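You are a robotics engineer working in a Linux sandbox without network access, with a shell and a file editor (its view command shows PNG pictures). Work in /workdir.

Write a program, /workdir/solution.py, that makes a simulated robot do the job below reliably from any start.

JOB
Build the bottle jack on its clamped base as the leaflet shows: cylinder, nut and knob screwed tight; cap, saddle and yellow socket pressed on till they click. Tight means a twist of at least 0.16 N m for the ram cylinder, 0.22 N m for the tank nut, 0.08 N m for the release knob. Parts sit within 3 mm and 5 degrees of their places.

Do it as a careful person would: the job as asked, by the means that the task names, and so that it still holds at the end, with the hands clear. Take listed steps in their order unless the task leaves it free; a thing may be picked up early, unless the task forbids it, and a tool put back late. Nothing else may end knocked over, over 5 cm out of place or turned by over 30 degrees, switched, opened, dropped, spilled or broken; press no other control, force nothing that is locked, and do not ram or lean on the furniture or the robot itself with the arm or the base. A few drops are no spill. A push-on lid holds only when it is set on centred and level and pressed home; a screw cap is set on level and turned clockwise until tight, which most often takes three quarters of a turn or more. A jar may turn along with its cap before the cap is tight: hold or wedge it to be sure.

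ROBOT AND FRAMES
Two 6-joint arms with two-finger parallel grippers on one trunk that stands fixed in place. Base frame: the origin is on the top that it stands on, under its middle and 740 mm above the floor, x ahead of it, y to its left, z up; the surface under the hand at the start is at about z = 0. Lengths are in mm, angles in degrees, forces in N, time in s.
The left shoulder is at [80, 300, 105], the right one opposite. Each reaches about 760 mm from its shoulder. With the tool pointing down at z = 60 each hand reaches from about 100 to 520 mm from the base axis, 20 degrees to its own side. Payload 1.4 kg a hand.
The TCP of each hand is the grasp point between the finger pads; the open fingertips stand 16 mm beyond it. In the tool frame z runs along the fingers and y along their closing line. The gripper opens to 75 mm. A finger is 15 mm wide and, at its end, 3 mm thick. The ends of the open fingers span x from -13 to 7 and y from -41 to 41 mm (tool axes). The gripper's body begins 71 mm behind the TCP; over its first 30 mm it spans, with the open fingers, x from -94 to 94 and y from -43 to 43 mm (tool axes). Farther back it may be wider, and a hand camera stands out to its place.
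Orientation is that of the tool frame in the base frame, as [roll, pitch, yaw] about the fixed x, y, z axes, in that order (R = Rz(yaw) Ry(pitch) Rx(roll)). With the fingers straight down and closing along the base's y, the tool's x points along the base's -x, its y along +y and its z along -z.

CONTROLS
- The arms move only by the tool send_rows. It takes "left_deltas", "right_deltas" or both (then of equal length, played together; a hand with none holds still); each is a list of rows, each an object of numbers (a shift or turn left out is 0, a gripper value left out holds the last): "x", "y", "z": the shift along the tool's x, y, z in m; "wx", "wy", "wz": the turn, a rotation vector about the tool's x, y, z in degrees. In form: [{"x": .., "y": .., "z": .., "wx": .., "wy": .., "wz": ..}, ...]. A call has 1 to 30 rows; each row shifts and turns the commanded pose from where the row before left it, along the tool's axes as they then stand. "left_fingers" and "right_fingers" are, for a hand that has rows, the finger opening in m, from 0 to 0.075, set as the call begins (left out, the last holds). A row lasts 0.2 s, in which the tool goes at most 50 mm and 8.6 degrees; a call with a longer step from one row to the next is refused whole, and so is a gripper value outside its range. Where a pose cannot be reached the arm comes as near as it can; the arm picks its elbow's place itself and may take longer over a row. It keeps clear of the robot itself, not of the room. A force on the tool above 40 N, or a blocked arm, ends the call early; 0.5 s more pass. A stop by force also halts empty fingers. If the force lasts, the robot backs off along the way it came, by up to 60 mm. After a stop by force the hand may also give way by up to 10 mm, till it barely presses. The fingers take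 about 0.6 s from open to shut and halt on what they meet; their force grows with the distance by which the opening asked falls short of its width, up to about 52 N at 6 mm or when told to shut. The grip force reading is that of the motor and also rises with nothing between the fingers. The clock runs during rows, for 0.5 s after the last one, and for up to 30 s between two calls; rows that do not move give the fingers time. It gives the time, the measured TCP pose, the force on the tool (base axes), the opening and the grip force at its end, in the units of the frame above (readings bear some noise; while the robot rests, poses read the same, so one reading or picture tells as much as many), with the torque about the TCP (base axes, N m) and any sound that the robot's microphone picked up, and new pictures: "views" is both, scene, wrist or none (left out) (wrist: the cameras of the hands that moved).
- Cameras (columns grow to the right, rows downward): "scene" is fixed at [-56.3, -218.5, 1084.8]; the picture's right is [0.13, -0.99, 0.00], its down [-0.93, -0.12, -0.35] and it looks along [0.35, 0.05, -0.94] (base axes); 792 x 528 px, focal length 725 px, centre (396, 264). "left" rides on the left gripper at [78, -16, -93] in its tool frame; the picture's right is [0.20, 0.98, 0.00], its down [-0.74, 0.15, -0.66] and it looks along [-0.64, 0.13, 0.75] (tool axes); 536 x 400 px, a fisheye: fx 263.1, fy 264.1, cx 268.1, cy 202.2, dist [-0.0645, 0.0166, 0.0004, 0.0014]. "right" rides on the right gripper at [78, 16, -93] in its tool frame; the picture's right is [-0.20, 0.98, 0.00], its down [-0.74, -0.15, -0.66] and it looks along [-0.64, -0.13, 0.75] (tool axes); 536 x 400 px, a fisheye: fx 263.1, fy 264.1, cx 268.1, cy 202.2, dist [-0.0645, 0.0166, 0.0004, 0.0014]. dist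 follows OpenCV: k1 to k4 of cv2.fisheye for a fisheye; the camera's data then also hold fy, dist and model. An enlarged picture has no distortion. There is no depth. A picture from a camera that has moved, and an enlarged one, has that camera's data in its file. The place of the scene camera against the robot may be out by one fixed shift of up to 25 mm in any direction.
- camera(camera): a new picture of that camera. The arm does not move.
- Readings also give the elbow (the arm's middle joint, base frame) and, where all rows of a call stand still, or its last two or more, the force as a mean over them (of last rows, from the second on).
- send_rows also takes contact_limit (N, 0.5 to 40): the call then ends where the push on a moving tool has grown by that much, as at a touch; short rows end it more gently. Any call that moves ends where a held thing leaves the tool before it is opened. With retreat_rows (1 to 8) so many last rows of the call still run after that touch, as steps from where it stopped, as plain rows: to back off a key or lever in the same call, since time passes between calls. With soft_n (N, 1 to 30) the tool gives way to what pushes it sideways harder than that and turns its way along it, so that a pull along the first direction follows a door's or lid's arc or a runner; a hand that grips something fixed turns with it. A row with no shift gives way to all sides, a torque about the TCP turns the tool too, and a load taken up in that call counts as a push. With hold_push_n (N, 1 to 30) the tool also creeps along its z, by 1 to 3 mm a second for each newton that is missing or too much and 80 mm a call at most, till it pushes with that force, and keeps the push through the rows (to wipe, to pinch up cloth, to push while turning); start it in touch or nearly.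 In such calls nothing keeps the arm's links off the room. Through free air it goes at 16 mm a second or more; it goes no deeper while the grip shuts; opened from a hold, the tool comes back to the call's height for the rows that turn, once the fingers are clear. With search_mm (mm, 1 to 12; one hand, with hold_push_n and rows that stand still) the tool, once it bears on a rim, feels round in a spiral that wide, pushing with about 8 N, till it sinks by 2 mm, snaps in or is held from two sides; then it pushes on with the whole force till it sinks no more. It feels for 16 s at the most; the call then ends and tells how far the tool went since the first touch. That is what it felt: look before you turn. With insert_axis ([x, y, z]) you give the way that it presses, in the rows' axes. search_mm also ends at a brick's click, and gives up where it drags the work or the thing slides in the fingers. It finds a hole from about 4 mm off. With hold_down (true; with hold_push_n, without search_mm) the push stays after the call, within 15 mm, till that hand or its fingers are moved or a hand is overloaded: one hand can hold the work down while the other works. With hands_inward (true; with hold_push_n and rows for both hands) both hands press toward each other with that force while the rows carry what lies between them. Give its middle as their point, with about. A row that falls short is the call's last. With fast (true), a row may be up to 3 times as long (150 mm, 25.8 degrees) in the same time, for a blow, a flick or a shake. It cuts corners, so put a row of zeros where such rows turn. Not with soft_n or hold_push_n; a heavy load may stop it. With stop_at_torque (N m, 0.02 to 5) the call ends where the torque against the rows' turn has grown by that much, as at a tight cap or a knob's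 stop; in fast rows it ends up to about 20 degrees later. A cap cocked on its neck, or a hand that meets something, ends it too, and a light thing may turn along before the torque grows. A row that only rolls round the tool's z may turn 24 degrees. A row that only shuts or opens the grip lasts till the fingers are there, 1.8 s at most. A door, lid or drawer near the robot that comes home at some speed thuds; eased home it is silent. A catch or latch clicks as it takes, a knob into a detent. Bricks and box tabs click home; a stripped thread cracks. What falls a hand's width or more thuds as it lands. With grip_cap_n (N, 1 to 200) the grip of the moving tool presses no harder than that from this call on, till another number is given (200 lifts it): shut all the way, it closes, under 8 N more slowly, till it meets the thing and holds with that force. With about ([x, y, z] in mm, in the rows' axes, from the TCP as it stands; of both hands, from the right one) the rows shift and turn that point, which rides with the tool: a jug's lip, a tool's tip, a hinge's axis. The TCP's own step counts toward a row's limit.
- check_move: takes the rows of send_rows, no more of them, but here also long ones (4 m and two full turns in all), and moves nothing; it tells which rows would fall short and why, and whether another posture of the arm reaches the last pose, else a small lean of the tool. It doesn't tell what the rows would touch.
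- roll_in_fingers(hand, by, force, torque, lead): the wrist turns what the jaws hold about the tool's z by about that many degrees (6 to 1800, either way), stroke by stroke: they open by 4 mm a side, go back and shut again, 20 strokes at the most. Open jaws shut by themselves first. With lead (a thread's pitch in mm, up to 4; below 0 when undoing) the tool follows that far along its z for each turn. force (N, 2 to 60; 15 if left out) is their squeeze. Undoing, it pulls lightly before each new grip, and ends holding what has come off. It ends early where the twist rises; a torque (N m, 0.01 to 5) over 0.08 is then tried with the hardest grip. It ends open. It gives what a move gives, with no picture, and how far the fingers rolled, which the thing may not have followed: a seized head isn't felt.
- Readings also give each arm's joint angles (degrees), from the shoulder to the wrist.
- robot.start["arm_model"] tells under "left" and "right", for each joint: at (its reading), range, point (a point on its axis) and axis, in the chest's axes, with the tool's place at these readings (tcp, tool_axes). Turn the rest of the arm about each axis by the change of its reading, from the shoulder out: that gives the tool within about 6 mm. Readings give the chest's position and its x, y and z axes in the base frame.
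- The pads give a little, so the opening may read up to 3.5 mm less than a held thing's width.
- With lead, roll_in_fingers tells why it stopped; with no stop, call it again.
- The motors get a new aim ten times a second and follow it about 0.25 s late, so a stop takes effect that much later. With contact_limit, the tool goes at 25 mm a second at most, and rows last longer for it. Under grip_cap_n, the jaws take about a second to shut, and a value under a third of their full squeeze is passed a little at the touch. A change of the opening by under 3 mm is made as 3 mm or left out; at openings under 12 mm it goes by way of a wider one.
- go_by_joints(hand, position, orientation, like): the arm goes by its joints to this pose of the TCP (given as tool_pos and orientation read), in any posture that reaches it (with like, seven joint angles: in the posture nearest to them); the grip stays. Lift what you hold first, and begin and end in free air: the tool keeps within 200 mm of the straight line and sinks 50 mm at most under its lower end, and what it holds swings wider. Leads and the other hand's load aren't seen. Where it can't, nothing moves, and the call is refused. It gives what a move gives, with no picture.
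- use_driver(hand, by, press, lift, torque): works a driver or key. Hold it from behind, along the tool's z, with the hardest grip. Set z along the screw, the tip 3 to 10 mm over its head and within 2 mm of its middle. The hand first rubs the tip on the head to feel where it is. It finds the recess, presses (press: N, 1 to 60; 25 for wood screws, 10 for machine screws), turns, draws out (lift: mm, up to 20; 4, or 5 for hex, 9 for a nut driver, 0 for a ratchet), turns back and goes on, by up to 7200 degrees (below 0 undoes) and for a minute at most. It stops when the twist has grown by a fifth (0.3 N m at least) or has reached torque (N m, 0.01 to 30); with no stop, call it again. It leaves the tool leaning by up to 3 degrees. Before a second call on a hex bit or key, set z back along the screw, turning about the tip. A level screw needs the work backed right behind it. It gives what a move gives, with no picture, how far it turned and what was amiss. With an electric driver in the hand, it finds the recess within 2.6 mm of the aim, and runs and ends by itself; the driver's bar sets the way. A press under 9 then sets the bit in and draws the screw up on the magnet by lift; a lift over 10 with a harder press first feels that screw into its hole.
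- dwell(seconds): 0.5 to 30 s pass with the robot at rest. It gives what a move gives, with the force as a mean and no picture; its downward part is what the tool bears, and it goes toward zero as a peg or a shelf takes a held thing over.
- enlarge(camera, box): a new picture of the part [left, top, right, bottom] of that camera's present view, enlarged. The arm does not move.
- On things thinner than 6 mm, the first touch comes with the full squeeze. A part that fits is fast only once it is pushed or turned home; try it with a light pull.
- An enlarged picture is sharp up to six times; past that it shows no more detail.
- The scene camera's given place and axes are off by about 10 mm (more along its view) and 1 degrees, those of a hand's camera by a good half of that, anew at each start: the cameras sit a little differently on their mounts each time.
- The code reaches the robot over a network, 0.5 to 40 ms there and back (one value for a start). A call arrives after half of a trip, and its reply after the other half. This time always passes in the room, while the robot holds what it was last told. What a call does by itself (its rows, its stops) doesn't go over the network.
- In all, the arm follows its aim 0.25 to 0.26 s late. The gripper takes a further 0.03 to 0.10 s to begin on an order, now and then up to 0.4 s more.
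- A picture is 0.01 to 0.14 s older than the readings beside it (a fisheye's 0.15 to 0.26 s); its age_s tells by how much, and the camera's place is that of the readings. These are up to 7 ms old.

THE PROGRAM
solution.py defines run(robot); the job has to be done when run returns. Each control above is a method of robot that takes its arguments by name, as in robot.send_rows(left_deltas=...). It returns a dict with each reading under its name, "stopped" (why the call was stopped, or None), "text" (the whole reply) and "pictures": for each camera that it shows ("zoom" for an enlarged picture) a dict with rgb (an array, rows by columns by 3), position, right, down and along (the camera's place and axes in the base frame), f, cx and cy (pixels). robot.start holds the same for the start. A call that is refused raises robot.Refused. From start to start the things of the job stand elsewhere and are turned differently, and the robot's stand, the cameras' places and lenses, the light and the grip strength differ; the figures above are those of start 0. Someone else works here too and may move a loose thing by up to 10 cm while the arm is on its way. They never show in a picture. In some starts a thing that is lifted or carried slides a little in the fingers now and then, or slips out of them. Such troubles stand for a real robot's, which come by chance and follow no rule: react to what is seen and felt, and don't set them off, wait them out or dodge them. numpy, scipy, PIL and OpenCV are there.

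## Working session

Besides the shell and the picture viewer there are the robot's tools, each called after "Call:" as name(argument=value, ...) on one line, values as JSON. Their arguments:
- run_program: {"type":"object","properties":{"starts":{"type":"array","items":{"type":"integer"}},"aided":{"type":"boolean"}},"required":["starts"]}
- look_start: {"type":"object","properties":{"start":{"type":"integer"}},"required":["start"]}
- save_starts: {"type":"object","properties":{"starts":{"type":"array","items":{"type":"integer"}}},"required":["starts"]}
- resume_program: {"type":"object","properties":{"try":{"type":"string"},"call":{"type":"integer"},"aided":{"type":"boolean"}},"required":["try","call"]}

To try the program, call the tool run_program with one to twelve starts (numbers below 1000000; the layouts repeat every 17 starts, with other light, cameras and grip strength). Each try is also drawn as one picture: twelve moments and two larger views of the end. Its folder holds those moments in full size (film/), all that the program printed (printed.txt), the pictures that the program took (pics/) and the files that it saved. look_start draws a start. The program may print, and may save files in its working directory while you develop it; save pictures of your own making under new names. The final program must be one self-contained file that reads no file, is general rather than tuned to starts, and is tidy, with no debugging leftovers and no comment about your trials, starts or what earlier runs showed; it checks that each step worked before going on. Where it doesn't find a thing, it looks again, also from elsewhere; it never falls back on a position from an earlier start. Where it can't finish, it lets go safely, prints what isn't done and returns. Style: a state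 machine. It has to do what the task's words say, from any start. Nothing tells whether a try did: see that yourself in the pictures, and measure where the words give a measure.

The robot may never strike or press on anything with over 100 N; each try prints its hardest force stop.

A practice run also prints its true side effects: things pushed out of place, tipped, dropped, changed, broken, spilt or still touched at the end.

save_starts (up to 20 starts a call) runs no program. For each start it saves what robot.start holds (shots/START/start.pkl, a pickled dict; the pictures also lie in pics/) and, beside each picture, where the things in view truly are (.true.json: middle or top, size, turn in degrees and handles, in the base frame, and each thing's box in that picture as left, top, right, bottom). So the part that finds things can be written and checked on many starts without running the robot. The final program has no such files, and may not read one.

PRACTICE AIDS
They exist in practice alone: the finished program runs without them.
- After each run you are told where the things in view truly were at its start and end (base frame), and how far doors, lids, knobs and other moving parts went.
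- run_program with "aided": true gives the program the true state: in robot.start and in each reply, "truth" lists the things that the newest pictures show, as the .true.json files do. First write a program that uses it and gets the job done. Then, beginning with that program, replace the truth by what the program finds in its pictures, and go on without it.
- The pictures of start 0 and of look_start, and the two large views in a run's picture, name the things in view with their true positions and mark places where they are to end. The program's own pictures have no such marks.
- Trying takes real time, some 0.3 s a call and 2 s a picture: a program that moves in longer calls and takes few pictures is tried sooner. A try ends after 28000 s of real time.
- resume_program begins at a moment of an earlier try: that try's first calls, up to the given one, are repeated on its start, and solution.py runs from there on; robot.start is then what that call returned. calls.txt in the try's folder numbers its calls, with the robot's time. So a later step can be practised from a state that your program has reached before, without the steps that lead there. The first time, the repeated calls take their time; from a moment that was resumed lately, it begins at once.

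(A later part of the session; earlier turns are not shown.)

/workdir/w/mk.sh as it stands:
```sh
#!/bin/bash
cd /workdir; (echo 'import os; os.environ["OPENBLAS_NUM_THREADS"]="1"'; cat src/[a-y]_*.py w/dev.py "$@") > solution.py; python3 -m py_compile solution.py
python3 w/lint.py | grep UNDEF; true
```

```bash
cd /workdir; sed -n 612,637p runs/049_start280/log.txt | cut -c1-230; sed -n 1,295p src/i_plan.py
```

```text
[489|878|52] locate ram left [(1.03, [407.0, 131.0, 6.0], 0), (0.86, [412.0, 127.0, 0.0], 0), (0.59, [403.0, 124.0, 12.0], 90), (0.36, [523.0, 63.0, 12.0], 90)]
[490|881|52]    > l 20  851.2 [-48.6  -2.  186.1] tilt [-16.5  29. ] F [ 0.7 -0.9  0.7] L [0.9 0.3 0.2] Tz -0.02 w 40.0 0.1
[491|883|53] locate ram left [(0.84, [407.0, 130.0, 6.0], 0), (0.66, [419.0, 138.0, 0.0], 0), (0.45, [296.0, 88.0, 12.0], 90), (0.26, [403.0, 124.0, 12.0], 90)]
[491|883|53] STATE plan ram
[491|884|54] PLAN ram -2.34 [('right', 40, np.float64(131.0), [326.0, 33.0, 18.0], 0, 0)] False
[491|884|54] STATE take ram
[492|887|54]    > l 17  857.0 [-434.9 -146.6  329.8] tilt [-31.1  24.6] F [0.6 0.2 0.6] L [-0.1 -0.5 -0.4] Tz 0.01 w 40.0 0.0
[493|887|54]    > r 3 cap=200 fingers=0.04 858.4 [ 510.8 -155.6  328.8] tilt [32.9 21.9] F [-0.   0.2  0.3] L [0.6 0.3 0.4] Tz 0.0 w 40.0 0.1
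[494|891|54]    > r 30  865.1 [-83.4  52.9 170.9] tilt [-16.4  33. ] F [0.3 0.5 0.9] L [ 2.5 -1.6 -3.1] Tz 0.02 w 40.0 0.1
[495|892|54] sight right ram 0.63 -0.01 0.73 [ 2.18 -1.15  0.2  -0.15 -0.07 -0.03] 0.26
[496|893|54]    > r 6  867.0 [-88.   66.5 151.6] tilt [-16.4  33. ] F [-2.1 -2.7 -1. ] L [ 1.3  1.2 -1.5] Tz -0.02 w 40.0 0.0
[497|895|54] sight right ram 0.59 -0.03 0.72 [-1.65  1.49 -0.53  0.1   0.08  0.1 ] 0.29
[498|896|54]    > r 7  869.2 [-94.1  75.8 139.7] tilt [-16.3  33. ] F [-1.7 -1.9 -0.7] L [ 1.1  0.9 -2. ] Tz -0.02 w 40.0 0.1
[499|896|54]    > r 3  870.4 [-94.5  78.  136.7] tilt [-16.2  32.9] F [-1.5 -2.2 -0.7] L [ 0.6  1.3 -2. ] Tz -0.03 w 40.0 0.0
[500|898|54]    > r 3 cap=50 fingers=0.0 871.7 [-95.3  78.6 136.7] tilt [-16.2  32.9] F [-2.2 -2.7 -0.3] L [ 0.   0.5 -2. ] Tz -0.02 w 23.6 52.7
[501|899|54] sight right ram 0.58 0.02 0.61 [ 0.34  0.12 -0.08 -0.15  0.22 -0.01] 0.32
[502|901|54]    > r 7  873.9 [-97.3  81.6   4.4] tilt [-0.   0.4] F [-3.1 -3.6 -4.9] L [ 7.3  7.6 25.1] Tz -0.02 w 23.6 53.0
[503|902|54]    > r 3  875.0 [-95.9  80.7   5.7] tilt [-0.2  0.5] F [-0.6 -0.7 -4.4] L [ 7.3  7.3 29.4] Tz -0.03 w 23.6 52.9
[504|903|54]    > r 4  876.4 [-96.1  81.   18. ] tilt [-0.2  0.5] F [-3.6 -4.3 -6.7] L [ 7.2  7.1 28.1] Tz 0.0 w 23.6 52.9
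[505|904|54]    > r 3  877.5 [-96.1  81.   22. ] tilt [-0.2  0.6] F [-2.6 -3.7 -6.4] L [ 7.   7.  29.6] Tz -0.04 w 23.6 53.6
[506|905|54]    > r 4  878.9 [-94.9  80.4  31.2] tilt [-0.4  0.7] F [-4.3 -6.3 -7.6] L [ 7.2  7.6 28.7] Tz -0.04 w 23.6 52.8
[506|905|54] SETBACK take a pose is out of reach
[506|905|54] STATE recover ram
[507|907|54]    > r 0 seconds=1 880.4 [-94.9  80.5  31.2] tilt [-0.4  0.7] F [-1.8 -2.2 -5.8] L [ 7.1  7.6 28.7] Tz 0.0 w 23.6 52.5
[507|907|54] STATE put_aside ram
[508|910|55]    > r 12  883.9 [ 35.8 131.6  12. ] tilt [-0.6  0.8] F [ 4.   3.6 -3. ] L [10.7  7.9 33.2] Tz 0.0 w 23.6 52.8
# ---------------------------------------------------------------------------
# The parts, in the leaflet's order, and how to get each to its seat
# ---------------------------------------------------------------------------

@dataclasses.dataclass(frozen=True)
class Part:
    seat: tuple          # its foot in the jack's frame, when home
    width: float         # across the grip
    band: tuple          # the heights between which it can be gripped
    heights: tuple       # where to grip it
    squeeze: float       # N
    mass: float          # kg
    clear: float         # it is free of the jack this far over the seat,
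    fine: float          # the close fit begins here,
    stop: float = 0.0    # and here it meets its thread or its catch
    onto: str = "jack"   # the thing that centres it
    over: str = ""       # the loose part that it covers
    clicks: bool = False
    pitch: float = 0.0
    torque: float = 0.0  # N m that count as tight
    lean: float = 20.0   # the favoured lean of the tool
    yaws: int = 24       # like grips around its axis


PARTS = {
    "knob": Part((50, -40, 22), 23.7, (22.5, 32), (27,), 35, 0.04, 12, 12, 7.5, pitch=1.25, torque=0.08, lean=10),
    "cap": Part((50, 34, 24), 18, (1, 13.4), (8, 10.5), 35, 0.01, 8, 8, 1.5, clicks=True, lean=10),
    "seal": Part((0, 0, 18), 58, (0, 3.4), (1.8,), 14, 0.01, 9, 9, lean=0),
    "cylinder": Part((0, 0, 18), 32, (10, 101), (70, 85), 55, 0.25, 9, 8.6, 4.5, pitch=1.5, torque=0.16),
    "ram": Part((0, 0, 18), 24, (2, 132.5), (125, 75), 50, 0.42, 112, 112, onto="cylinder", lean=30),
    "tank": Part((0, 0, 22), 56, (5, 99), (65, 80), 35, 0.25, 139, 4.6, over="seal", lean=30),
    "nut": Part((0, 0, 122), 44, (10.5, 22.5), (17.5, 19), 45, 0.15, 39, 20.5, 4.5, "ram", "tank", pitch=1.5, torque=0.22, yaws=6),
    "saddle": Part((0, 0, 152), 30, (0.5, 15), (8,), 50, 0.07, 8, 8, 1.5, "ram", clicks=True),
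    "plunger": Part((92, -2, 24), 12, (39, 58), (50,), 35, 0.05, 36, 36),
    "socket": Part((92, 5.5, 74), 19, (22.3, 22.3), (22.3,), 50, 0.05, 10, 10, 6.5, over="plunger", clicks=True, lean=10, yaws=1),
}
FINGERS_DOWN = np.diag([-1.0, 1.0, -1.0])
HOVER = 14.0
IMPOSSIBLE = -1000.0
GripLine = collections.namedtuple("GripLine", "frame width contact leans handicap")
Grasps = collections.namedtuple("Grasps", "poses worth widths ways")


def jaw_opening(name, width, gap=5.0):
    return min(75.0, width + 2 * gap + 6 * (name == "nut"))


def grip_lines(name, makeshift):
    """The sides from which a part can be gripped; the origin of each frame is the point to grip."""
    part, shape, leans = PARTS[name], SHAPES[name], range(-170, 186, 5 if makeshift else 10)
    if name == "socket":
        tube, mouth = np.linspace((0, -31, 22.3), (0, 31, 22.3), 80), np.linspace((-9, 0, 22.3), (9, 0, 22.3), 80)
        return ([GripLine(pose((0, y, 22.3)) @ spin(yaw), part.width, tube, leans, 0) for y in (2, 10) for yaw in (90, -90)]
                + [GripLine(spin(yaw) @ pose((-4, 0, 22.3)), 64, mouth, leans, 1) for yaw in (0, 180)])
    lines = [GripLine(pose(height * EZ), part.width, np.outer(np.linspace(*part.band, 80), EZ), leans, 0) for height in part.heights]
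    if makeshift and name == "nut":
        flange = np.linspace(0.3 * EZ, 9.6 * EZ, 80)
        lines += [GripLine(pose(5 * EZ) @ spin(yaw), 56, flange, leans, 2) for yaw in (15, 30, 45)]
    if makeshift and name in ("cap", "saddle", "plunger"):
        face = shape.middle + np.linspace(-EX, EX, 80) * (shape.high[0] - 1.5)
        lines += [GripLine(pose(shape.middle, rot(EY * 90)) @ spin(yaw), shape.high[2], face, (0,), 1) for yaw in (90, -90)]
    return lines


def pad_overlap(G, contact):
    """The length over which the pads bear on a line of contact, with the tool at G in the part's frame."""
    x, _, z = apply(inv(G), contact).T
    return norm(contact[-1] - contact[0]) * np.mean((z < 16) & (z > -14) & (x < 6) & (x > 0.886 * z - 20))


@functools.lru_cache(maxsize=None)
def grasps(name, makeshift):
    """Tool poses in the part's frame, the worth and width of each, and its three ways out (shifts in the tool's axes).

    The makeshift set is finer and has grips with the very fingertips, for parts that lie awkwardly.
    """
    part, shape, found = PARTS[name], SHAPES[name], []
    depths = (9.5, 13.5) if name == "seal" else (0,) if name in ("cylinder", "tank") else (0, 4, 8, 10.5)
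    if makeshift:
        depths = {"seal": (9.5, 13.5, 14.4), "cylinder": (0, 6), "tank": (0, 6),
                  "plunger": (4, 10.5, 12, 13.4)}.get(name, (2, 7, 10.5, 12.5))
    for frame, width, contact, leans, handicap in grip_lines(name, makeshift):
        length = norm(contact[-1] - contact[0])
        hand, shut = hand_spheres(width + 6), np.vstack([hand_spheres(0), hand_spheres(width / 2)])
        for lean, depth in itertools.product(leans, depths):
            G = frame @ pose(R=rot(EY * -lean) @ FINGERS_DOWN) @ pose(-depth * EZ)
            pad = pad_overlap(G, contact)
            if (shape.distance(apply(G, hand[:, :3]), 45) - hand[:, 3] < 2 + 2 * (hand[:, 2] < -60)).any():
                continue
            ways = []
            for way in WAYS_OUT:
                reaches = np.arange(10, 125, 5)
                gaps = (shape.distance(apply(G, shut[:, :3] + reaches[:, None, None] * way), 55) - shut[:, 3]).min(1)
                hits = (shape.distance(apply(G, hand[:, :3] + reaches[:, None, None] * way), 45) - hand[:, 3]).min() < 0
                ways.append(way * reaches[np.argmax(gaps > 12)] if gaps.max() > 12 and not hits else np.full(3, np.nan))
            worth = 3 * min(pad / min(length, 18), 1) - 3 - abs(lean - part.lean) / 40 - depth / 30 - 2 * (depth > 12 and name == "seal")
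            found.append((G, worth - handicap, width, ways))
    return Grasps(*(np.array(column) for column in zip(*found)))


def raised(T, height):
    T = np.array(T)
    T[..., 2, 3] += height
    return T


def backed_off(T, way):
    T = np.array(T)
    T[..., :3, 3] += (T[..., :3, :3] @ way[..., None])[..., 0]
    return T


class Site:
    """A pose of a part, and how well each grasp of each hand can take or leave it there."""

    def __init__(self, cell, name, grips, T, lift, seat=False, taken=False):
        self.cell, self.name, self.grips, self.T, self.lift, self.seat, self.taken = cell, name, grips, T, lift, seat, taken
        self.rest = self       # where the part is once it has been let go here
        self.screwing = seat and PARTS[name].pitch > 0
        yaws = 24 if self.screwing else PARTS[name].yaws
        self.turns = np.array([spin(360 * k / yaws) for k in range(yaws)])
        G, _, widths, ways = grips
        self.tools = tools = T @ self.turns @ G[:, None]
        hand = hand_spheres(widths.min())
        low = (tools[..., 2, :] @ np.c_[hand[:, :3], np.ones(len(hand))].T - hand[:, 3]).min(2)
        steep = (tools[..., 2, 2] < (-0.68 if seat and PARTS[name].clicks else -0.15)) & (low > -2 * (name == "seal"))
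        self.merit, self.checked = np.full((2, *tools.shape[:2], 3), IMPOSSIBLE), False
        for merit, arm in zip(self.merit, cell.arms.values()):
            g, k = np.nonzero(steep)
            reach = arm.margin(tools[g, k]) > 2
            g, k = g[reach], k[reach]
            margin = np.min([arm.margin(raised(tools[g, k], height)) for height in (0, lift)], 0)
            overhang = np.linalg.norm(tools[g, k, :2, 3] - apply(T, SHAPES[name].middle)[:2], axis=1)
            strain = np.abs(arm.joints(tools[g, k])[:, 4:]) @ (1 / 150, 1 / 300) + np.maximum(overhang * PARTS[name].mass - 5, 0)
            strain += seat * 9 * np.maximum(tools[g, k, 2, 2] + 0.7, 0)
            for tried in cell.tried:
                strain += (np.abs(tools[g, k] - tried)[:, :3] < (0.3, 0.3, 0.3, 30)).all((1, 2))
            for w in range(3):
                least = np.minimum(margin, arm.margin(backed_off(tools[g, k], ways[g, w])) + 1)
                merit[g, k, w] = np.where(least > 2, np.minimum(least - 8, 0) / 5 - strain - 0.4 * w, IMPOSSIBLE)
        self.sum_up()

    def room(self, arm, tools, pending):
        """The clearance of the pending grasps, with the jaws open and shut; a little of it is left within the robot's berth."""
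        gaps, widths = np.full(pending.shape, -1.0), self.grips.widths
        for width in set(widths):
            these, shut = pending & (widths == width)[:, None], hand_spheres(width)
            if these.any():
                spheres = np.vstack([hand_spheres(jaw_opening(self.name, width, 4)), shut[shut[:, 2] > -5]])
                to_robot, *to_things = arm.gaps(tools[these], spheres, [self.name], parked=True)
                gaps[these] = np.min([np.maximum(to_robot, (to_robot + arm.berth + 5) / 20), *to_things], 0)
        return gaps

    def check_room(self):
        """Take into account what stands around."""
        lowest = 2 + 6 * self.seat if self.name == "seal" else -3 * (self.seat and PARTS[self.name].clicks)
        for merit, arm in zip(self.merit, self.cell.arms.values()):
            room = self.room(arm, raised(self.tools, lowest), merit.max(2) > IMPOSSIBLE)
            room = np.minimum(room, self.room(arm, raised(self.tools, self.lift), room > 0))
            pending = room > 0
            for w in range(3):
                gaps = np.where(pending & (merit[..., w] > IMPOSSIBLE), room, -1)
                for share in (0.45, 1):
                    tools = backed_off(self.tools, share * self.grips.ways[:, None, w])
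                    gaps = np.minimum(gaps, self.room(arm, tools, gaps > 0))
                merit[..., w] = np.where(gaps > 0, merit[..., w] - 6 / (np.abs(gaps) + 1.5), IMPOSSIBLE)
                pending &= gaps < np.minimum(room, 6)
        self.checked = True
        self.sum_up()

    def sum_up(self):
        self.total = self.merit.max(3)
        if self.screwing:
            free = np.cumprod([np.roll(self.total > -4, k, axis=2) for k in range(1, 9)], 0)
            self.sweep = 15 * free.sum(0)
            self.total = np.where(self.sweep >= 60, self.total + (self.sweep - 120) / 40, IMPOSSIBLE)
            if self.taken:
                self.total[..., np.arange(24) % (24 // PARTS[self.name].yaws) > 0] = IMPOSSIBLE
        self.worth = self.total.max(2)

    def rule_out(self, hold):
        alike = (np.abs(self.tools - hold.tool())[..., :3, :] < (0.01, 0.01, 0.01, 2)).all((2, 3))
        self.merit[HANDS.index(hold.arm.hand), alike] = IMPOSSIBLE
        self.sum_up()

    def hold(self, hand, g):
        """The best way for a hand to use a grasp here."""
        G, _, widths, ways = self.grips
        k = self.total[hand, g].argmax()
        return Hold(self.cell.arms[HANDS[hand]], self.T, self.turns[k] @ G[g], widths[g],
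                    ways[g, self.merit[hand, g, k].argmax()], self.lift, self.sweep[hand, g, k] if self.screwing else 0)


@dataclasses.dataclass
class Hold:
    arm: Arm
    part: np.ndarray    # the part's pose
    grasp: np.ndarray   # the tool in the part's frame
    width: float
    way: np.ndarray     # the way out of it
    lift: float
    sweep: float        # degrees that the tool can turn clockwise from here

    def tool(self):
        return self.part @ self.grasp

    def opening(self, name):
        """How wide to open the jaws on the way in: amply, unless something stands close by."""
        way = np.array([backed_off(self.tool(), self.way * share) for share in (0, 0.2, 0.45, 1)])
        return max((jaw_opening(name, self.width, gap) for gap in (4, 6, 8)), key=lambda opening: opening / 8 + min(
            self.arm.gaps(way, hand_spheres(opening), [name])[1:].min(), 3))


def best_chain(sites):
    """The best chain of legs from the first site to the last, each leg a pair of holds; and its worth."""
    grasp_worth = sites[0].grips.worth
    while True:
        taking = np.array([site.rest.worth + grasp_worth for site in sites]).reshape(len(sites), -1)
        leaving = np.array([site.worth - (site.rest is not site) for site in sites]).reshape(len(sites), -1)
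        legs = np.array([(leaving + row).max(1) for row in taking]) - 3
        chains, totals = [[0, k] for k in range(len(sites))], legs[0]
        for _ in range(2):
            longer = totals[:, None] + legs
            chains = [chains[via] + [k] if longer[via, k] > totals[k] else chains[k]
                      for k, via in enumerate(longer.argmax(0))]
            totals = np.maximum(totals, longer.max(0))
        if totals[-1] < IMPOSSIBLE / 2:
            return [], IMPOSSIBLE
        pairs = list(zip(chains[-1], chains[-1][1:]))
        stops = [site for a, b in pairs for site in (sites[a].rest, sites[b])]
        unchecked = [site for site in stops if not site.checked]
        if unchecked:
            unchecked[0].check_room()
            continue
        choices = [divmod(int((taking[a] + leaving[b]).argmax()), len(grasp_worth)) for a, b in pairs]
        holds = [(sites[a].rest.hold(*choice), sites[b].hold(*choice)) for (a, b), choice in zip(pairs, choices)]
        for site, hold in zip(stops, itertools.chain(*holds)):
            if not hold.arm.is_allowed(hold.tool(), hold.opening(site.name)):
                site.rule_out(hold)
                break
        else:
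            return holds, totals[-1] + 3


def free_spots(cell, name, count):
    """Points on the table, among the things but well clear of them, at which a part can be put down."""
    feet = np.array(list(ARM_FOOT.values()))
    planes = ConvexHull(np.vstack([feet] + [T[:3, 3] for T in cell.things.values()])[:, :2]).equations
    spots = TABLE_GRID[(TABLE_GRID[:, :2] @ planes[:, :2].T + planes[:, 2]).max(1) < 0]
    gaps = np.min([sphere_gaps(spots, 50, TRUNK)]
                  + [shape.distance(apply(inv(T), spots), 200) for other, (shape, T, _) in cell.obstacles().items()
                     if other != name], 0)
    hands = (np.abs(cdist(spots, feet) - 365) < 155).sum(1)
    merit = np.minimum(gaps - SHAPES[name].radius - 55, 0) / 10 + (0, 4, 4.4) @ np.eye(3)[:, hands] + cell.chance.random(len(spots))
    return spots[np.argsort(-merit)[:count]] * (1, 1, 0)


def steady_tilts(name):
    return [tilt for tilt in (0, *TILTS.get(name, ())) if tilt < 180 and (name, tilt) != ("knob", 0)]


def spare_sites(cell, name, makeshift):
    """Sites on the table at which a part can be put down and taken anew."""
    ways = [(tilt, tilt) for tilt in steady_tilts(name)[:None if makeshift else 1]] + [*SETTLES.get(name, {}).items()] * makeshift
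    ways += [(0, 0)] * (cell.caution < 1)
    for k, spot in enumerate(free_spots(cell, name, 15)):
        tilts, turn = ways[k % len(ways)], cell.chance.uniform(0, 360)
        site, *rest = (Site(cell, name, grasps(name, makeshift), shifted(laid(name, tilt, turn), spot), 15)
                       for tilt in dict.fromkeys(tilts))
        site.rest = rest[0] if rest else site
        yield site


def plan_legs(cell, name, makeshift):
    """The legs that bring a part to its seat, by way of the table if no one grip serves at both ends; and their worth."""
    part, T, grips = PARTS[name], cell.things[name], grasps(name, makeshift)
    seat = Site(cell, name, grips, cell.rig.jack() @ pose(part.seat), part.clear + HOVER, seat=True)
    off = (inv(seat.T) @ T)[:3, 3]
    lift = 28 if name in ("ram", "plunger") else 15
    if norm(off[:2]) < 5 and off[2] < part.clear:
        lift = seat.lift - off[2]
        if part.pitch and off[2] < part.stop + 1:
            return best_chain([Site(cell, name, grips, T, 0, seat=True, taken=True)] * 2)
    flip = pose(2 * SHAPES[name].middle, rot(EY * 180))
    sources = [Site(cell, name, grips, U, lift) for U in [T] + [T @ flip] * (name in EITHER_WAY and tilt_of(T) > 45)]
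    spares = []
    while True:
        legs, worth = max((best_chain([source, *spares, seat]) for source in sources), key=lambda plan: plan[1])
        log("PLAN", name, worth, [(a.arm.hand, round(angle_between(a.grasp[:3, 2], -EZ)), a.grasp[2, 3].round(), b.part[:3, 3].round().tolist(), round(tilt_of(b.part)), b.sweep) for a, b in legs], makeshift)  # dev
        stuck = all(source.worth.max() == IMPOSSIBLE for source in sources)
        if stuck or len(spares) >= 45 + 45 * makeshift or worth > -7 - len(spares) / 3:
            return legs, worth
        spares += spare_sites(cell, name, makeshift)
```

```bash
cd /workdir; cat w/exp9.py; echo "RESUME=None;DROPS=list(PARTS);CHANCE=0.4;LATE=1" > w/cfg.py; w/mk.sh w/cfg.py w/exp9.py; for r in 048 049 046 041; do for f in runs/${r}_*/log.txt; do awk -v f=$(basename $(dirname $f)) '/STATE/{s=$(NF-1)" "$NF} /SETBACK.*left the tool/{print f,s,$6,$7}' $f; done; done
```

```text
def run(robot):
    robot=Spy(robot)
    try:
        if RESUME:
            c=restore(robot,RESUME);job=Job(robot);job.cell=job.finder.cell=c;state=job.next_part
        else:
            job=Job(robot);c=job.cell;state=job.wake
        rng=np.random.default_rng(int(abs(sum(robot.start['left_tool_pos']))*10));todo={n for n in DROPS if rng.random()<CHANCE};log('WILLDROP',todo)
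        follow,send=Arm.follow,Arm.send
        def dropping(arm,path):
            if arm.held not in todo: return follow(arm,path)
            todo.discard(arm.held);got=[]
            arm.send=lambda aims:got.extend(aims);arm.forget_lag=lambda s:0;follow(arm,path);del arm.send,arm.forget_lag
            k=max(1,len(got)-int(rng.integers(2,6))) if LATE else int(rng.integers(1,max(2,min(9,len(got)-2))));send(arm,got[:k],0);log('DROP',arm.held,(arm.tool()@arm.grip)[:3,3])
            try: send(arm,got[k:k+2],1,fingers=arm.width+12)
            finally: arm.jaws(0,30)
            raise Setback('dropped')
        Arm.follow=dropping
        plan,finish=job.plan,job.finish
        def plan2():
            t=TRUTH.get(job.name);T=c.things[job.name]
            if t: log('TRUE',job.name,t['call'],t['centre'],t['tilt'],'believed',apply(T,SHAPES[job.name].middle).round(),round(tilt_of(T)))
            if tilt_of(T)>5 or job.starts[job.name]>1: snapshot(c,f'{job.name}{NCALL[0]}')
            return plan()
        def finish2():
            n=job.name;finish()
            if n:
                log('GAVEUP',n);c.built+=[n]+{'cylinder':['ram','nut','saddle'],'ram':['nut','saddle']}.get(n,[]);c.absent|=set(c.missing());return job.next_part
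        job.plan,job.finish=plan2,finish2
        job.run(state);log('END',c.built)
    except Exception:
        import traceback;log(traceback.format_exc());print('CRASH')
048_start267 take ram row 4
048_start267 carry socket row 4
048_start273 take ram row 4
049_start280 carry ram row 5
049_start280 take ram row 4
049_start283 take socket row 5
046_start1043 carry tank row 8
046_start1043 carry saddle row 12
041_start222 carry tank row 8
```

```bash
cd /workdir; for r in 048_start267 048_start273 049_start283; do grep -m1 -B8 -A3 "SETBACK take stopped" runs/$r/log.txt | cut -c1-170; echo; done
```

```text
[478|695|40] sight right ram 0.7 0.19 0.73 [-0.33 -0.29  0.3   0.   -0.02  0.01] 0.33
[479|696|40]    > r 7  812.6 [-199.6  -43.7  142.3] tilt [-25.2  13.5] F [-0.2 -0.1  0.8] L [-0.6  0.1 -1.8] Tz -0.02 w 39.6 0.1
[480|697|40]    > r 3  813.7 [-200.2  -43.4  139.3] tilt [-25.2  13.5] F [0.3 0.4 1.3] L [-0.5 -0.3 -2.2] Tz 0.03 w 39.6 0.1
[481|698|40]    > r 3 cap=50 fingers=0.0 815.0 [-201.1  -43.9  136.5] tilt [-25.4  13.2] F [-0.5 -0.8  0.5] L [-0.9 -0.7  0.5] Tz -0.04 w 23.4 53.9
[482|699|40] sight right ram 0.63 0.09 0.62 [-0.42 -0.02 -0.04 -0.05 -0.02  0.02] 0.33
[483|701|40]    > r 6  816.9 [-203.6  -42.6    6.7] tilt [0.  0.2] F [ 0.2  1.2 -2.5] L [ 3.8  8.7 19.9] Tz -0.04 w 23.4 54.0
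[484|701|40]    > r 3  818.0 [-201.9  -42.5    9.9] tilt [-0.1  0.2] F [-1.9 -1.8 -6.4] L [ 3.6  8.6 22.3] Tz -0.01 w 23.4 53.8
[485|702|40]    > r 4  819.1 [-217.8  -34.7   36. ] tilt [ 3.  -1.2] F [ 0.4  0.3 -0.4] L [-1.2 -0.2  5.3] Tz -0.03 w 0.0 37.2 stopped in row 4 (right hand): the held thi
[485|702|40] SETBACK take stopped in row 4 (right hand): the held thing left the tool; the commanded pose is now the measured one
[485|702|40] STATE recover ram
[486|703|40]    > r 0 seconds=1 820.6 [-217.7  -34.9   35.6] tilt [ 2.9 -1.2] F [-0.2 -0.1  0. ] L [ 0.4 -0.2  0.4] Tz -0.04 w 0.0 36.7
[487|703|40]    > r 3 cap=200 fingers=0.04 821.9 [-209.2  -39.   166.3] tilt [-28.1  14.2] F [ 0.  -0.3 -0.1] L [ 0.7 -0.4  0.4] Tz -0.03 w 40.0 0.0

[487|710|39] sight left ram 0.63 0.03 0.64 [ 0.07 -0.65  0.27  0.02 -0.05 -0.04] 0.52
[488|710|39]    > l 7  831.0 [-157.7  116.9  137.3] tilt [-21.6  44.7] F [-6.6  0.6 -1.4] L [-0.2 -0.7  0.1] Tz 0.01 w 39.3 0.1
[489|711|39]    > l 3  832.1 [-158.6  119.1  135.8] tilt [-21.6  44.7] F [-5.6  1.1 -1.6] L [-0.7 -0.5  0.8] Tz -0.01 w 39.3 0.1
[490|712|39]    > l 3 cap=50 fingers=0.0 833.7 [-158.3  119.4  134.6] tilt [-21.6  44.7] F [-0.4  0.   0.7] L [-0.7 -0.1  2. ] Tz -0.03 w 23.7 45.3
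[491|713|39] sight left ram 0.61 0.04 0.59 [ 0.69 -0.13  0.78  0.05 -0.06 -0.01] 0.52
[492|715|39]    > l 10  836.4 [-162.1  127.1    6.2] tilt [-0.1  0.1] F [-2.8  0.4 -5. ] L [11.4 -2.2 43.4] Tz 0.0 w 23.7 45.7
[493|716|39]    > l 3  837.5 [-161.5  125.9    7.7] tilt [-0.2  0.3] F [-2.5  0.  -5.7] L [11.3 -1.7 47. ] Tz 0.02 w 23.7 45.0
[494|717|39]    > l 4  839.0 [-174.8  144.    51.9] tilt [ 3.2 -3.9] F [ 1.  0. -1.] L [ 1.3  1.2 14.3] Tz -0.04 w 0.0 0.0 stopped in row 4 (left hand): the held thing le
[494|717|39] SETBACK take stopped in row 4 (left hand): the held thing left the tool; the commanded pose is now the measured one
[494|717|39] STATE recover ram
[495|718|39]    > r 0 seconds=1 840.6 [707.4 234.1 339.6] tilt [ 5.4 41.6] F [0.1 0.  0.2] L [ 0.4 -0.7  0.1] Tz 0.03 w 75.0 0.2
[496|718|39]    > l 3 cap=200 fingers=0.034 841.9 [-163.8  127.7  179.8] tilt [-22.9  46.7] F [-1.5  0.4 -0.6] L [-0.1 -0.4  1. ] Tz 0.0 w 34.1 0.0

[985|1657|97]    > r 3  1607.3 [ 105.7 -163.5    0.2] tilt [1.4 0.7] F [-0.6 -0.2  0.5] L [0.2 0.2 0.5] Tz -0.01 w 18.7 51.9
[986|1659|97]    > r 6  1609.0 [ 107.3 -165.3   18.5] tilt [0.8 1.3] F [-0.1  0.2 -2.6] L [1.3 1.8 3. ] Tz -0.02 w 18.0 52.1
[987|1660|97] held socket 0.25 0.48 0.7 [-0.22  0.39 -0.52 -0.98  0.55 -1.24] 0.74
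[988|1661|98] held socket 0.69 0.83 0.76 [ -0.26  -0.22 -12.36   0.11  -1.28   0.64] 0.92
[989|1662|98] held socket 0.76 0.85 0.75 [ -0.19  -0.23 -13.5    0.26  -0.35   0.54] 0.94
[989|1662|98] purchase 13.17 5
[990|1664|98]    > r 3  1611.1 [ 107.8 -165.7    5.1] tilt [1.2 1.2] F [-0.9 -0.4 -1.3] L [0.2 0.7 0.5] Tz 0.02 w 18.0 51.9
[991|1665|98]    > r 5  1612.7 [ 108.9 -165.7   17.6] tilt [0.9 1.6] F [-0.2 -0.3 -1.9] L [0.3 1.8 3.7] Tz 0.01 w 0.0 40.2 stopped in row 5 (right hand): the held thing l
[991|1665|98] SETBACK take stopped in row 5 (right hand): the held thing left the tool; the commanded pose is now the measured one
[991|1665|98] STATE recover socket
[992|1666|98]    > r 0 seconds=1 1614.3 [ 109.1 -165.5   17.5] tilt [0.8 1.6] F [-0.1  0.2 -0. ] L [0.  0.  0.1] Tz 0.01 w 0.0 40.1
[993|1667|98]    > r 3 cap=200 fingers=0.04 1616.0 [ 106.2 -155.1   52.2] tilt [-2.9  8. ] F [ 0.1 -0.1  0. ] L [ 0.  -0.1  0.1] Tz 0.02 w 40.0 0.0
```

Call:
run_program(starts=[1044,1045,1046,1047,1048,1049,1050,1051], aided=true)

```text
start 1044: the program ran to its end; ended at 1735 s after 973 calls; force stops 0; side effects: none; picture: runs/050_start1044/film.png
truly, at the start (base frame, mm): tank seal middle [248.0, -266.0, 14.0], turned -71.0 degrees; jack ram middle [398.0, 215.0, 77.0], turned -106.0 degrees; oil tank middle [264.0, 346.0, 50.0], turned -97.0 degrees; pump plunger middle [342.0, 231.0, 36.0], turned -106.0 degrees; overload valve cap middle [138.0, -107.0, 8.0], turned 178.0 degrees; release knob middle [140.0, -55.0, 17.0], turned 75.0 degrees; ram cylinder middle [445.0, 31.0, 56.0], turned -154.0 degrees; tank nut middle [210.0, 183.0, 12.0], turned -89.0 degrees; jack saddle middle [305.0, -145.0, 8.0], turned -178.0 degrees; handle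 socket middle [20.0, -138.0, 16.0], turned -17.0 degrees; tube rack middle [405.0, 213.0, 13.0], turned -106.0 degrees; leaflet middle [534.0, -219.0, 133.0], turned -91.0 degrees; valve stand middle [380.0, -150.0, 11.0], turned -90.0 degrees; seal rest middle [248.0, -266.0, 6.0], turned -71.0 degrees
truly, at the end (base frame, mm): jack ram middle [324.0, 86.0, 89.0], turned -135.0 degrees; oil tank middle [325.0, 86.0, 72.0], turned -98.0 degrees; pump plunger middle [322.0, -6.0, 54.0], turned -135.0 degrees; overload valve cap middle [358.0, 36.0, 32.0], turned -138.0 degrees; ram cylinder middle [324.0, 86.0, 74.0], turned -138.0 degrees; jack saddle middle [701.0, 120.0, 15.0], turned 0.0 degrees; handle socket middle [329.0, -6.0, 90.0], turned -90.0 degrees; seal rest middle [248.0, -266.0, 6.0], turned -71.0 degrees
carry: dropped
seek: a pose is out of reach
seek: a pose is out of reach
plan2: no hand can get at the saddle
plan2: no hand can get at the saddle
plan2: no hand can get at the saddle
plan2: no hand can get at the saddle
plan2: no hand can get at the saddle
plan2: no hand can get at the saddle
Not done: saddle, plunger, socket
The jack is built.

start 1045: the program ran to its end; ended at 2579 s after 1201 calls; force stops 0; side effects: ja valve on the floor; picture: runs/050_start1045/film.png
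truly, at the start (base frame, mm): tank seal middle [243.0, -230.0, 14.0], turned -126.0 degrees; jack ram middle [406.0, 132.0, 77.0], turned -94.0 degrees; oil tank middle [333.0, 353.0, 50.0], turned -5.0 degrees; pump plunger middle [348.0, 135.0, 36.0], turned -94.0 degrees; overload valve cap middle [421.0, -114.0, 8.0], turned -178.0 degrees; release knob middle [245.0, 41.0, 9.0], turned -109.0 degrees; ram cylinder middle [440.0, 304.0, 56.0], turned 49.0 degrees; tank nut middle [153.0, 125.0, 12.0], turned 98.0 degrees; jack saddle middle [166.0, -38.0, 8.0], turned -58.0 degrees; handle socket middle [145.0, -100.0, 16.0], turned 67.0 degrees; valve stand middle [380.0, -200.0, 11.0], turned -90.0 degrees; leaflet middle [575.0, -297.0, 133.0], turned -94.0 degrees; tube rack middle [413.0, 131.0, 13.0], turned -94.0 degrees; seal rest middle [243.0, -230.0, 6.0], turned -126.0 degrees
truly, at the end (base frame, mm): tank seal middle [324.0, 36.0, 20.0], turned -115.0 degrees; jack ram middle [324.0, 36.0, 89.0], turned -105.0 degrees; oil tank middle [325.0, 36.0, 72.0], turned -66.0 degrees; pump plunger middle [322.0, -56.0, 54.0], turned -105.0 degrees; overload valve cap middle [358.0, -14.0, 32.0], turned -178.0 degrees; ram cylinder middle [324.0, 36.0, 74.0], turned 18.0 degrees; handle socket middle [330.0, -56.0, 90.0], turned -90.0 degrees
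carry: dropped
seek: the knob is not to be seen
seek: the knob is not to be seen
seek: the knob is not to be seen
seek: the knob is not to be seen
Not done: knob, cap, seal, cylinder, ram, tank, nut, saddle, plunger, socket
carry: dropped
The jack is built.

start 1046: the program ran to its end; ended at 2160 s after 1281 calls; force stops 0; side effects: none; picture: runs/050_start1046/film.png
truly, at the start (base frame, mm): tank seal middle [161.0, -93.0, 14.0], turned -105.0 degrees; jack ram middle [372.0, 432.0, 77.0], turned -105.0 degrees; oil tank middle [368.0, 593.0, 50.0], turned 179.0 degrees; pump plunger middle [316.0, 447.0, 36.0], turned -105.0 degrees; overload valve cap middle [324.0, -54.0, 8.0], turned 33.0 degrees; release knob middle [164.0, 88.0, 17.0], turned 28.0 degrees; ram cylinder middle [535.0, 213.0, 56.0], turned -154.0 degrees; tank nut middle [526.0, 304.0, 12.0], turned 122.0 degrees; jack saddle middle [337.0, 44.0, 8.0], turned 3.0 degrees; handle socket middle [325.0, -228.0, 16.0], turned -116.0 degrees; leaflet middle [592.0, -185.0, 133.0], turned -94.0 degrees; tube rack middle [379.0, 430.0, 13.0], turned -105.0 degrees; valve stand middle [430.0, 0.0, 11.0], turned -90.0 degrees; seal rest middle [161.0, -93.0, 6.0], turned -105.0 degrees
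truly, at the end (base frame, mm): jack ram middle [374.0, 236.0, 89.0], turned -135.0 degrees; oil tank middle [374.0, 237.0, 72.0], turned 68.0 degrees; pump plunger middle [372.0, 144.0, 54.0], turned -120.0 degrees; overload valve cap middle [408.0, 186.0, 32.0], turned 60.0 degrees; ram cylinder middle [374.0, 236.0, 74.0], turned -125.0 degrees; tank nut middle [374.0, 236.0, 133.0], turned 163.0 degrees; jack saddle middle [394.0, 165.0, 34.0], turned 147.0 degrees; handle socket middle [380.0, 144.0, 90.0], turned -90.0 degrees; tube rack middle [379.0, 430.0, 13.0], turned -105.0 degrees
carry: dropped
take: the cap is not where it was
carry: dropped
carry: the seal does not go onto its seat
carry: dropped
carry: dropped
carry: dropped
plan2: no hand can get at the saddle
plan2: no hand can get at the saddle
plan2: no hand can get at the saddle
plan2: no hand can get at the saddle
plan2: no hand can get at the saddle
plan2: no hand can get at the saddle
plan2: no hand can get at the saddle
plan2: no hand can get at the saddle
plan2: no hand can get at the saddle
Not done: saddle, plunger, socket
carry: dropped
The jack is built.

start 1047: the program ran to its end; ended at 2352 s after 1389 calls; force stops 0; side effects: none; picture: runs/050_start1047/film.png
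truly, at the start (base frame, mm): tank seal middle [238.0, -100.0, 14.0], turned -102.0 degrees; jack ram middle [359.0, 374.0, 77.0], turned -79.0 degrees; oil tank middle [508.0, 558.0, 50.0], turned -13.0 degrees; pump plunger middle [302.0, 363.0, 36.0], turned -79.0 degrees; overload valve cap middle [495.0, -42.0, 8.0], turned -68.0 degrees; release knob middle [271.0, 171.0, 17.0], turned -144.0 degrees; ram cylinder middle [207.0, 524.0, 56.0], turned 140.0 degrees; tank nut middle [173.0, 301.0, 12.0], turned -80.0 degrees; jack saddle middle [150.0, -11.0, 8.0], turned -149.0 degrees; handle socket middle [90.0, 128.0, 16.0], turned 96.0 degrees; tube rack middle [366.0, 375.0, 13.0], turned -79.0 degrees; seal rest middle [238.0, -100.0, 6.0], turned -102.0 degrees; valve stand middle [430.0, 0.0, 11.0], turned -90.0 degrees; leaflet middle [640.0, -80.0, 133.0], turned -85.0 degrees
truly, at the end (base frame, mm): tank seal middle [374.0, 236.0, 20.0], turned -65.0 degrees; jack ram middle [374.0, 236.0, 89.0], turned -105.0 degrees; oil tank middle [374.0, 236.0, 72.0], turned -48.0 degrees; pump plunger middle [372.0, 144.0, 54.0], turned -16.0 degrees; overload valve cap middle [408.0, 186.0, 32.0], turned -52.0 degrees; release knob middle [334.0, 186.0, 39.0], turned -158.0 degrees; ram cylinder middle [374.0, 236.0, 74.0], turned 96.0 degrees; handle socket middle [379.0, 144.0, 90.0], turned -90.0 degrees; tube rack middle [366.0, 375.0, 13.0], turned -79.0 degrees
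carry: dropped
carry: dropped
carry: dropped
carry: dropped
carry: the plunger does not go onto its seat
carry: dropped
The jack is built.

start 1048: the program ran to its end; ended at 1875 s after 1129 calls; force stops 0; side effects: none; picture: runs/050_start1048/film.png
truly, at the start (base frame, mm): tank seal middle [305.0, -400.0, 14.0], turned -97.0 degrees; jack ram middle [397.0, 150.0, 77.0], turned -96.0 degrees; oil tank middle [164.0, 151.0, 50.0], turned -14.0 degrees; pump plunger middle [339.0, 156.0, 36.0], turned -96.0 degrees; overload valve cap middle [272.0, -52.0, 8.0], turned 97.0 degrees; release knob middle [338.0, -286.0, 17.0], turned 34.0 degrees; ram cylinder middle [210.0, -63.0, 56.0], turned -19.0 degrees; tank nut middle [212.0, 64.0, 12.0], turned -157.0 degrees; jack saddle middle [331.0, -218.0, 8.0], turned 114.0 degrees; handle socket middle [485.0, 13.0, 16.0], turned -52.0 degrees; valve stand middle [430.0, -250.0, 11.0], turned -90.0 degrees; tube rack middle [404.0, 149.0, 13.0], turned -96.0 degrees; seal rest middle [305.0, -400.0, 6.0], turned -97.0 degrees; leaflet middle [608.0, -281.0, 133.0], turned -97.0 degrees
truly, at the end (base frame, mm): tank seal middle [374.0, -13.0, 20.0], turned 95.0 degrees; jack ram middle [374.0, -14.0, 89.0], turned -120.0 degrees; oil tank middle [374.0, -14.0, 72.0], turned -65.0 degrees; pump plunger middle [372.0, -106.0, 54.0], turned -120.0 degrees; overload valve cap middle [408.0, -64.0, 32.0], turned 158.0 degrees; release knob middle [334.0, -64.0, 39.0], turned 94.0 degrees; tank nut middle [374.0, -14.0, 133.0], turned -156.0 degrees; jack saddle middle [374.0, -14.0, 160.0], turned 140.0 degrees; handle socket middle [379.0, -106.0, 90.0], turned -90.0 degrees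; seal rest middle [305.0, -400.0, 6.0], turned -97.0 degrees
carry: dropped
carry: dropped
carry: dropped
carry: dropped
carry: dropped
The jack is built.

start 1049: the program ran to its end; ended at 5518 s after 2231 calls; force stops 0; side effects: none; picture: runs/050_start1049/film.png
truly, at the start (base frame, mm): tank seal middle [277.0, -324.0, 14.0], turned -86.0 degrees; jack ram middle [282.0, 139.0, 77.0], turned -73.0 degrees; oil tank middle [184.0, -58.0, 50.0], turned -169.0 degrees; pump plunger middle [226.0, 122.0, 36.0], turned -73.0 degrees; overload valve cap middle [440.0, -374.0, 8.0], turned 158.0 degrees; release knob middle [406.0, -420.0, 17.0], turned -67.0 degrees; ram cylinder middle [403.0, 20.0, 56.0], turned -36.0 degrees; tank nut middle [509.0, 217.0, 12.0], turned 94.0 degrees; jack saddle middle [247.0, -237.0, 8.0], turned -118.0 degrees; handle socket middle [477.0, -69.0, 16.0], turned -112.0 degrees; valve stand middle [380.0, -300.0, 11.0], turned -90.0 degrees; seal rest middle [277.0, -324.0, 6.0], turned -86.0 degrees; tube rack middle [288.0, 142.0, 13.0], turned -73.0 degrees; leaflet middle [593.0, -401.0, 133.0], turned -86.0 degrees
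truly, at the end (base frame, mm): tank seal middle [324.0, -64.0, 20.0], turned 22.0 degrees; jack ram middle [324.0, -64.0, 89.0], turned -90.0 degrees; oil tank middle [325.0, -64.0, 72.0], turned 179.0 degrees; pump plunger middle [310.0, -115.0, 24.0], turned 129.0 degrees; overload valve cap middle [358.0, -114.0, 32.0], turned -95.0 degrees; release knob middle [284.0, -114.0, 39.0], turned -130.0 degrees; ram cylinder middle [324.0, -64.0, 74.0], turned -120.0 degrees; tank nut middle [324.0, -64.0, 133.0], turned 27.0 degrees; jack saddle middle [324.0, -64.0, 160.0], turned -131.0 degrees; handle socket middle [332.0, -118.0, 39.0], turned 147.0 degrees; seal rest middle [277.0, -324.0, 6.0], turned -86.0 degrees; valve stand middle [380.0, -300.0, 11.0], turned -90.0 degrees
take: the knob is not where it was
carry: dropped
fasten: the fingers did not close on the knob
carry: dropped
carry: dropped
take: the plunger has slid to the fingertips
carry: dropped
seek: the plunger is not to be seen
seek: the plunger is not to be seen
seek: the plunger is not to be seen
plan2: no hand can get at the plunger
Not done: plunger, socket
carry: dropped
plan2: no hand can get at the socket
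plan2: no hand can get at the socket
plan2: no hand can get at the socket
Not done: socket
The jack is built.

start 1050: the program ran to its end; ended at 2201 s after 1212 calls; force stops 0; side effects: none; picture: runs/050_start1050/film.png
truly, at the start (base frame, mm): tank seal middle [227.0, -352.0, 14.0], turned -60.0 degrees; jack ram middle [304.0, 145.0, 77.0], turned -85.0 degrees; oil tank middle [91.0, 55.0, 50.0], turned 160.0 degrees; pump plunger middle [246.0, 140.0, 36.0], turned -85.0 degrees; overload valve cap middle [213.0, 1.0, 8.0], turned 83.0 degrees; release knob middle [234.0, -215.0, 17.0], turned 53.0 degrees; ram cylinder middle [294.0, 333.0, 56.0], turned 96.0 degrees; tank nut middle [565.0, 202.0, 12.0], turned -168.0 degrees; jack saddle middle [428.0, 16.0, 8.0], turned 66.0 degrees; handle socket middle [248.0, -470.0, 16.0], turned 71.0 degrees; valve stand middle [380.0, -250.0, 11.0], turned -90.0 degrees; tube rack middle [311.0, 146.0, 13.0], turned -85.0 degrees; leaflet middle [592.0, -312.0, 133.0], turned -94.0 degrees; seal rest middle [227.0, -352.0, 6.0], turned -60.0 degrees
truly, at the end (base frame, mm): tank seal middle [323.0, -14.0, 20.0], turned 30.0 degrees; jack ram middle [324.0, -14.0, 89.0], turned -91.0 degrees; oil tank middle [324.0, -15.0, 72.0], turned -169.0 degrees; pump plunger middle [322.0, -106.0, 54.0], turned -120.0 degrees; overload valve cap middle [358.0, -64.0, 32.0], turned 12.0 degrees; release knob middle [284.0, -64.0, 39.0], turned 55.0 degrees; ram cylinder middle [324.0, -14.0, 74.0], turned 67.0 degrees; tank nut middle [324.0, -14.0, 133.0], turned 174.0 degrees; jack saddle middle [324.0, -14.0, 160.0], turned 53.0 degrees; handle socket middle [330.0, -106.0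, 90.0], turned -90.0 degrees; seal rest middle [227.0, -352.0, 6.0], turned -60.0 degrees
carry: dropped
carry: dropped
carry: dropped
The jack is built.

start 1051: the program ran to its end; ended at 5026 s after 2191 calls; force stops 0; side effects: none; picture: runs/050_start1051/film.png
truly, at the start (base frame, mm): tank seal middle [325.0, -295.0, 14.0], turned -103.0 degrees; jack ram middle [350.0, 281.0, 77.0], turned -111.0 degrees; oil tank middle [378.0, 454.0, 50.0], turned -98.0 degrees; pump plunger middle [296.0, 302.0, 36.0], turned -111.0 degrees; release knob middle [228.0, -187.0, 17.0], turned 80.0 degrees; ram cylinder middle [430.0, 51.0, 56.0], turned 111.0 degrees; tank nut middle [194.0, 117.0, 12.0], turned 155.0 degrees; jack saddle middle [401.0, -239.0, 8.0], turned 0.0 degrees; handle socket middle [433.0, -39.0, 16.0], turned 176.0 degrees; tube rack middle [357.0, 278.0, 13.0], turned -111.0 degrees; seal rest middle [325.0, -295.0, 6.0], turned -103.0 degrees; valve stand middle [380.0, -150.0, 11.0], turned -90.0 degrees; leaflet middle [614.0, -211.0, 133.0], turned -89.0 degrees
truly, at the end (base frame, mm): tank seal middle [325.0, 86.0, 20.0], turned -31.0 degrees; jack ram middle [324.0, 86.0, 89.0], turned -40.0 degrees; oil tank middle [324.0, 86.0, 72.0], turned -176.0 degrees; pump plunger middle [322.0, -6.0, 54.0], turned -123.0 degrees; release knob middle [284.0, 36.0, 39.0], turned 63.0 degrees; ram cylinder middle [324.0, 86.0, 74.0], turned 83.0 degrees; tank nut middle [324.0, 86.0, 133.0], turned -126.0 degrees; jack saddle middle [324.0, 86.0, 160.0], turned 43.0 degrees; handle socket middle [329.0, -6.0, 90.0], turned -90.0 degrees; seal rest middle [325.0, -295.0, 6.0], turned -103.0 degrees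; tube rack middle [356.0, 278.0, 13.0], turned -112.0 degrees
carry: dropped
plan2: no hand can get at the cap
plan2: no hand can get at the cap
plan2: no hand can get at the cap
plan2: no hand can get at the cap
plan2: no hand can get at the cap
plan2: no hand can get at the cap
plan2: no hand can get at the cap
plan2: no hand can get at the cap
plan2: no hand can get at the cap
Not done: cap, seal, cylinder, ram, tank, nut, saddle, plunger, socket
carry: dropped
carry: dropped
carry: dropped
carry: dropped
seek: the nut is not to be seen
seek: the nut is not to be seen
carry: dropped
seek: the plunger is not to be seen
seek: the plunger is not to be seen
The jack is built.
```

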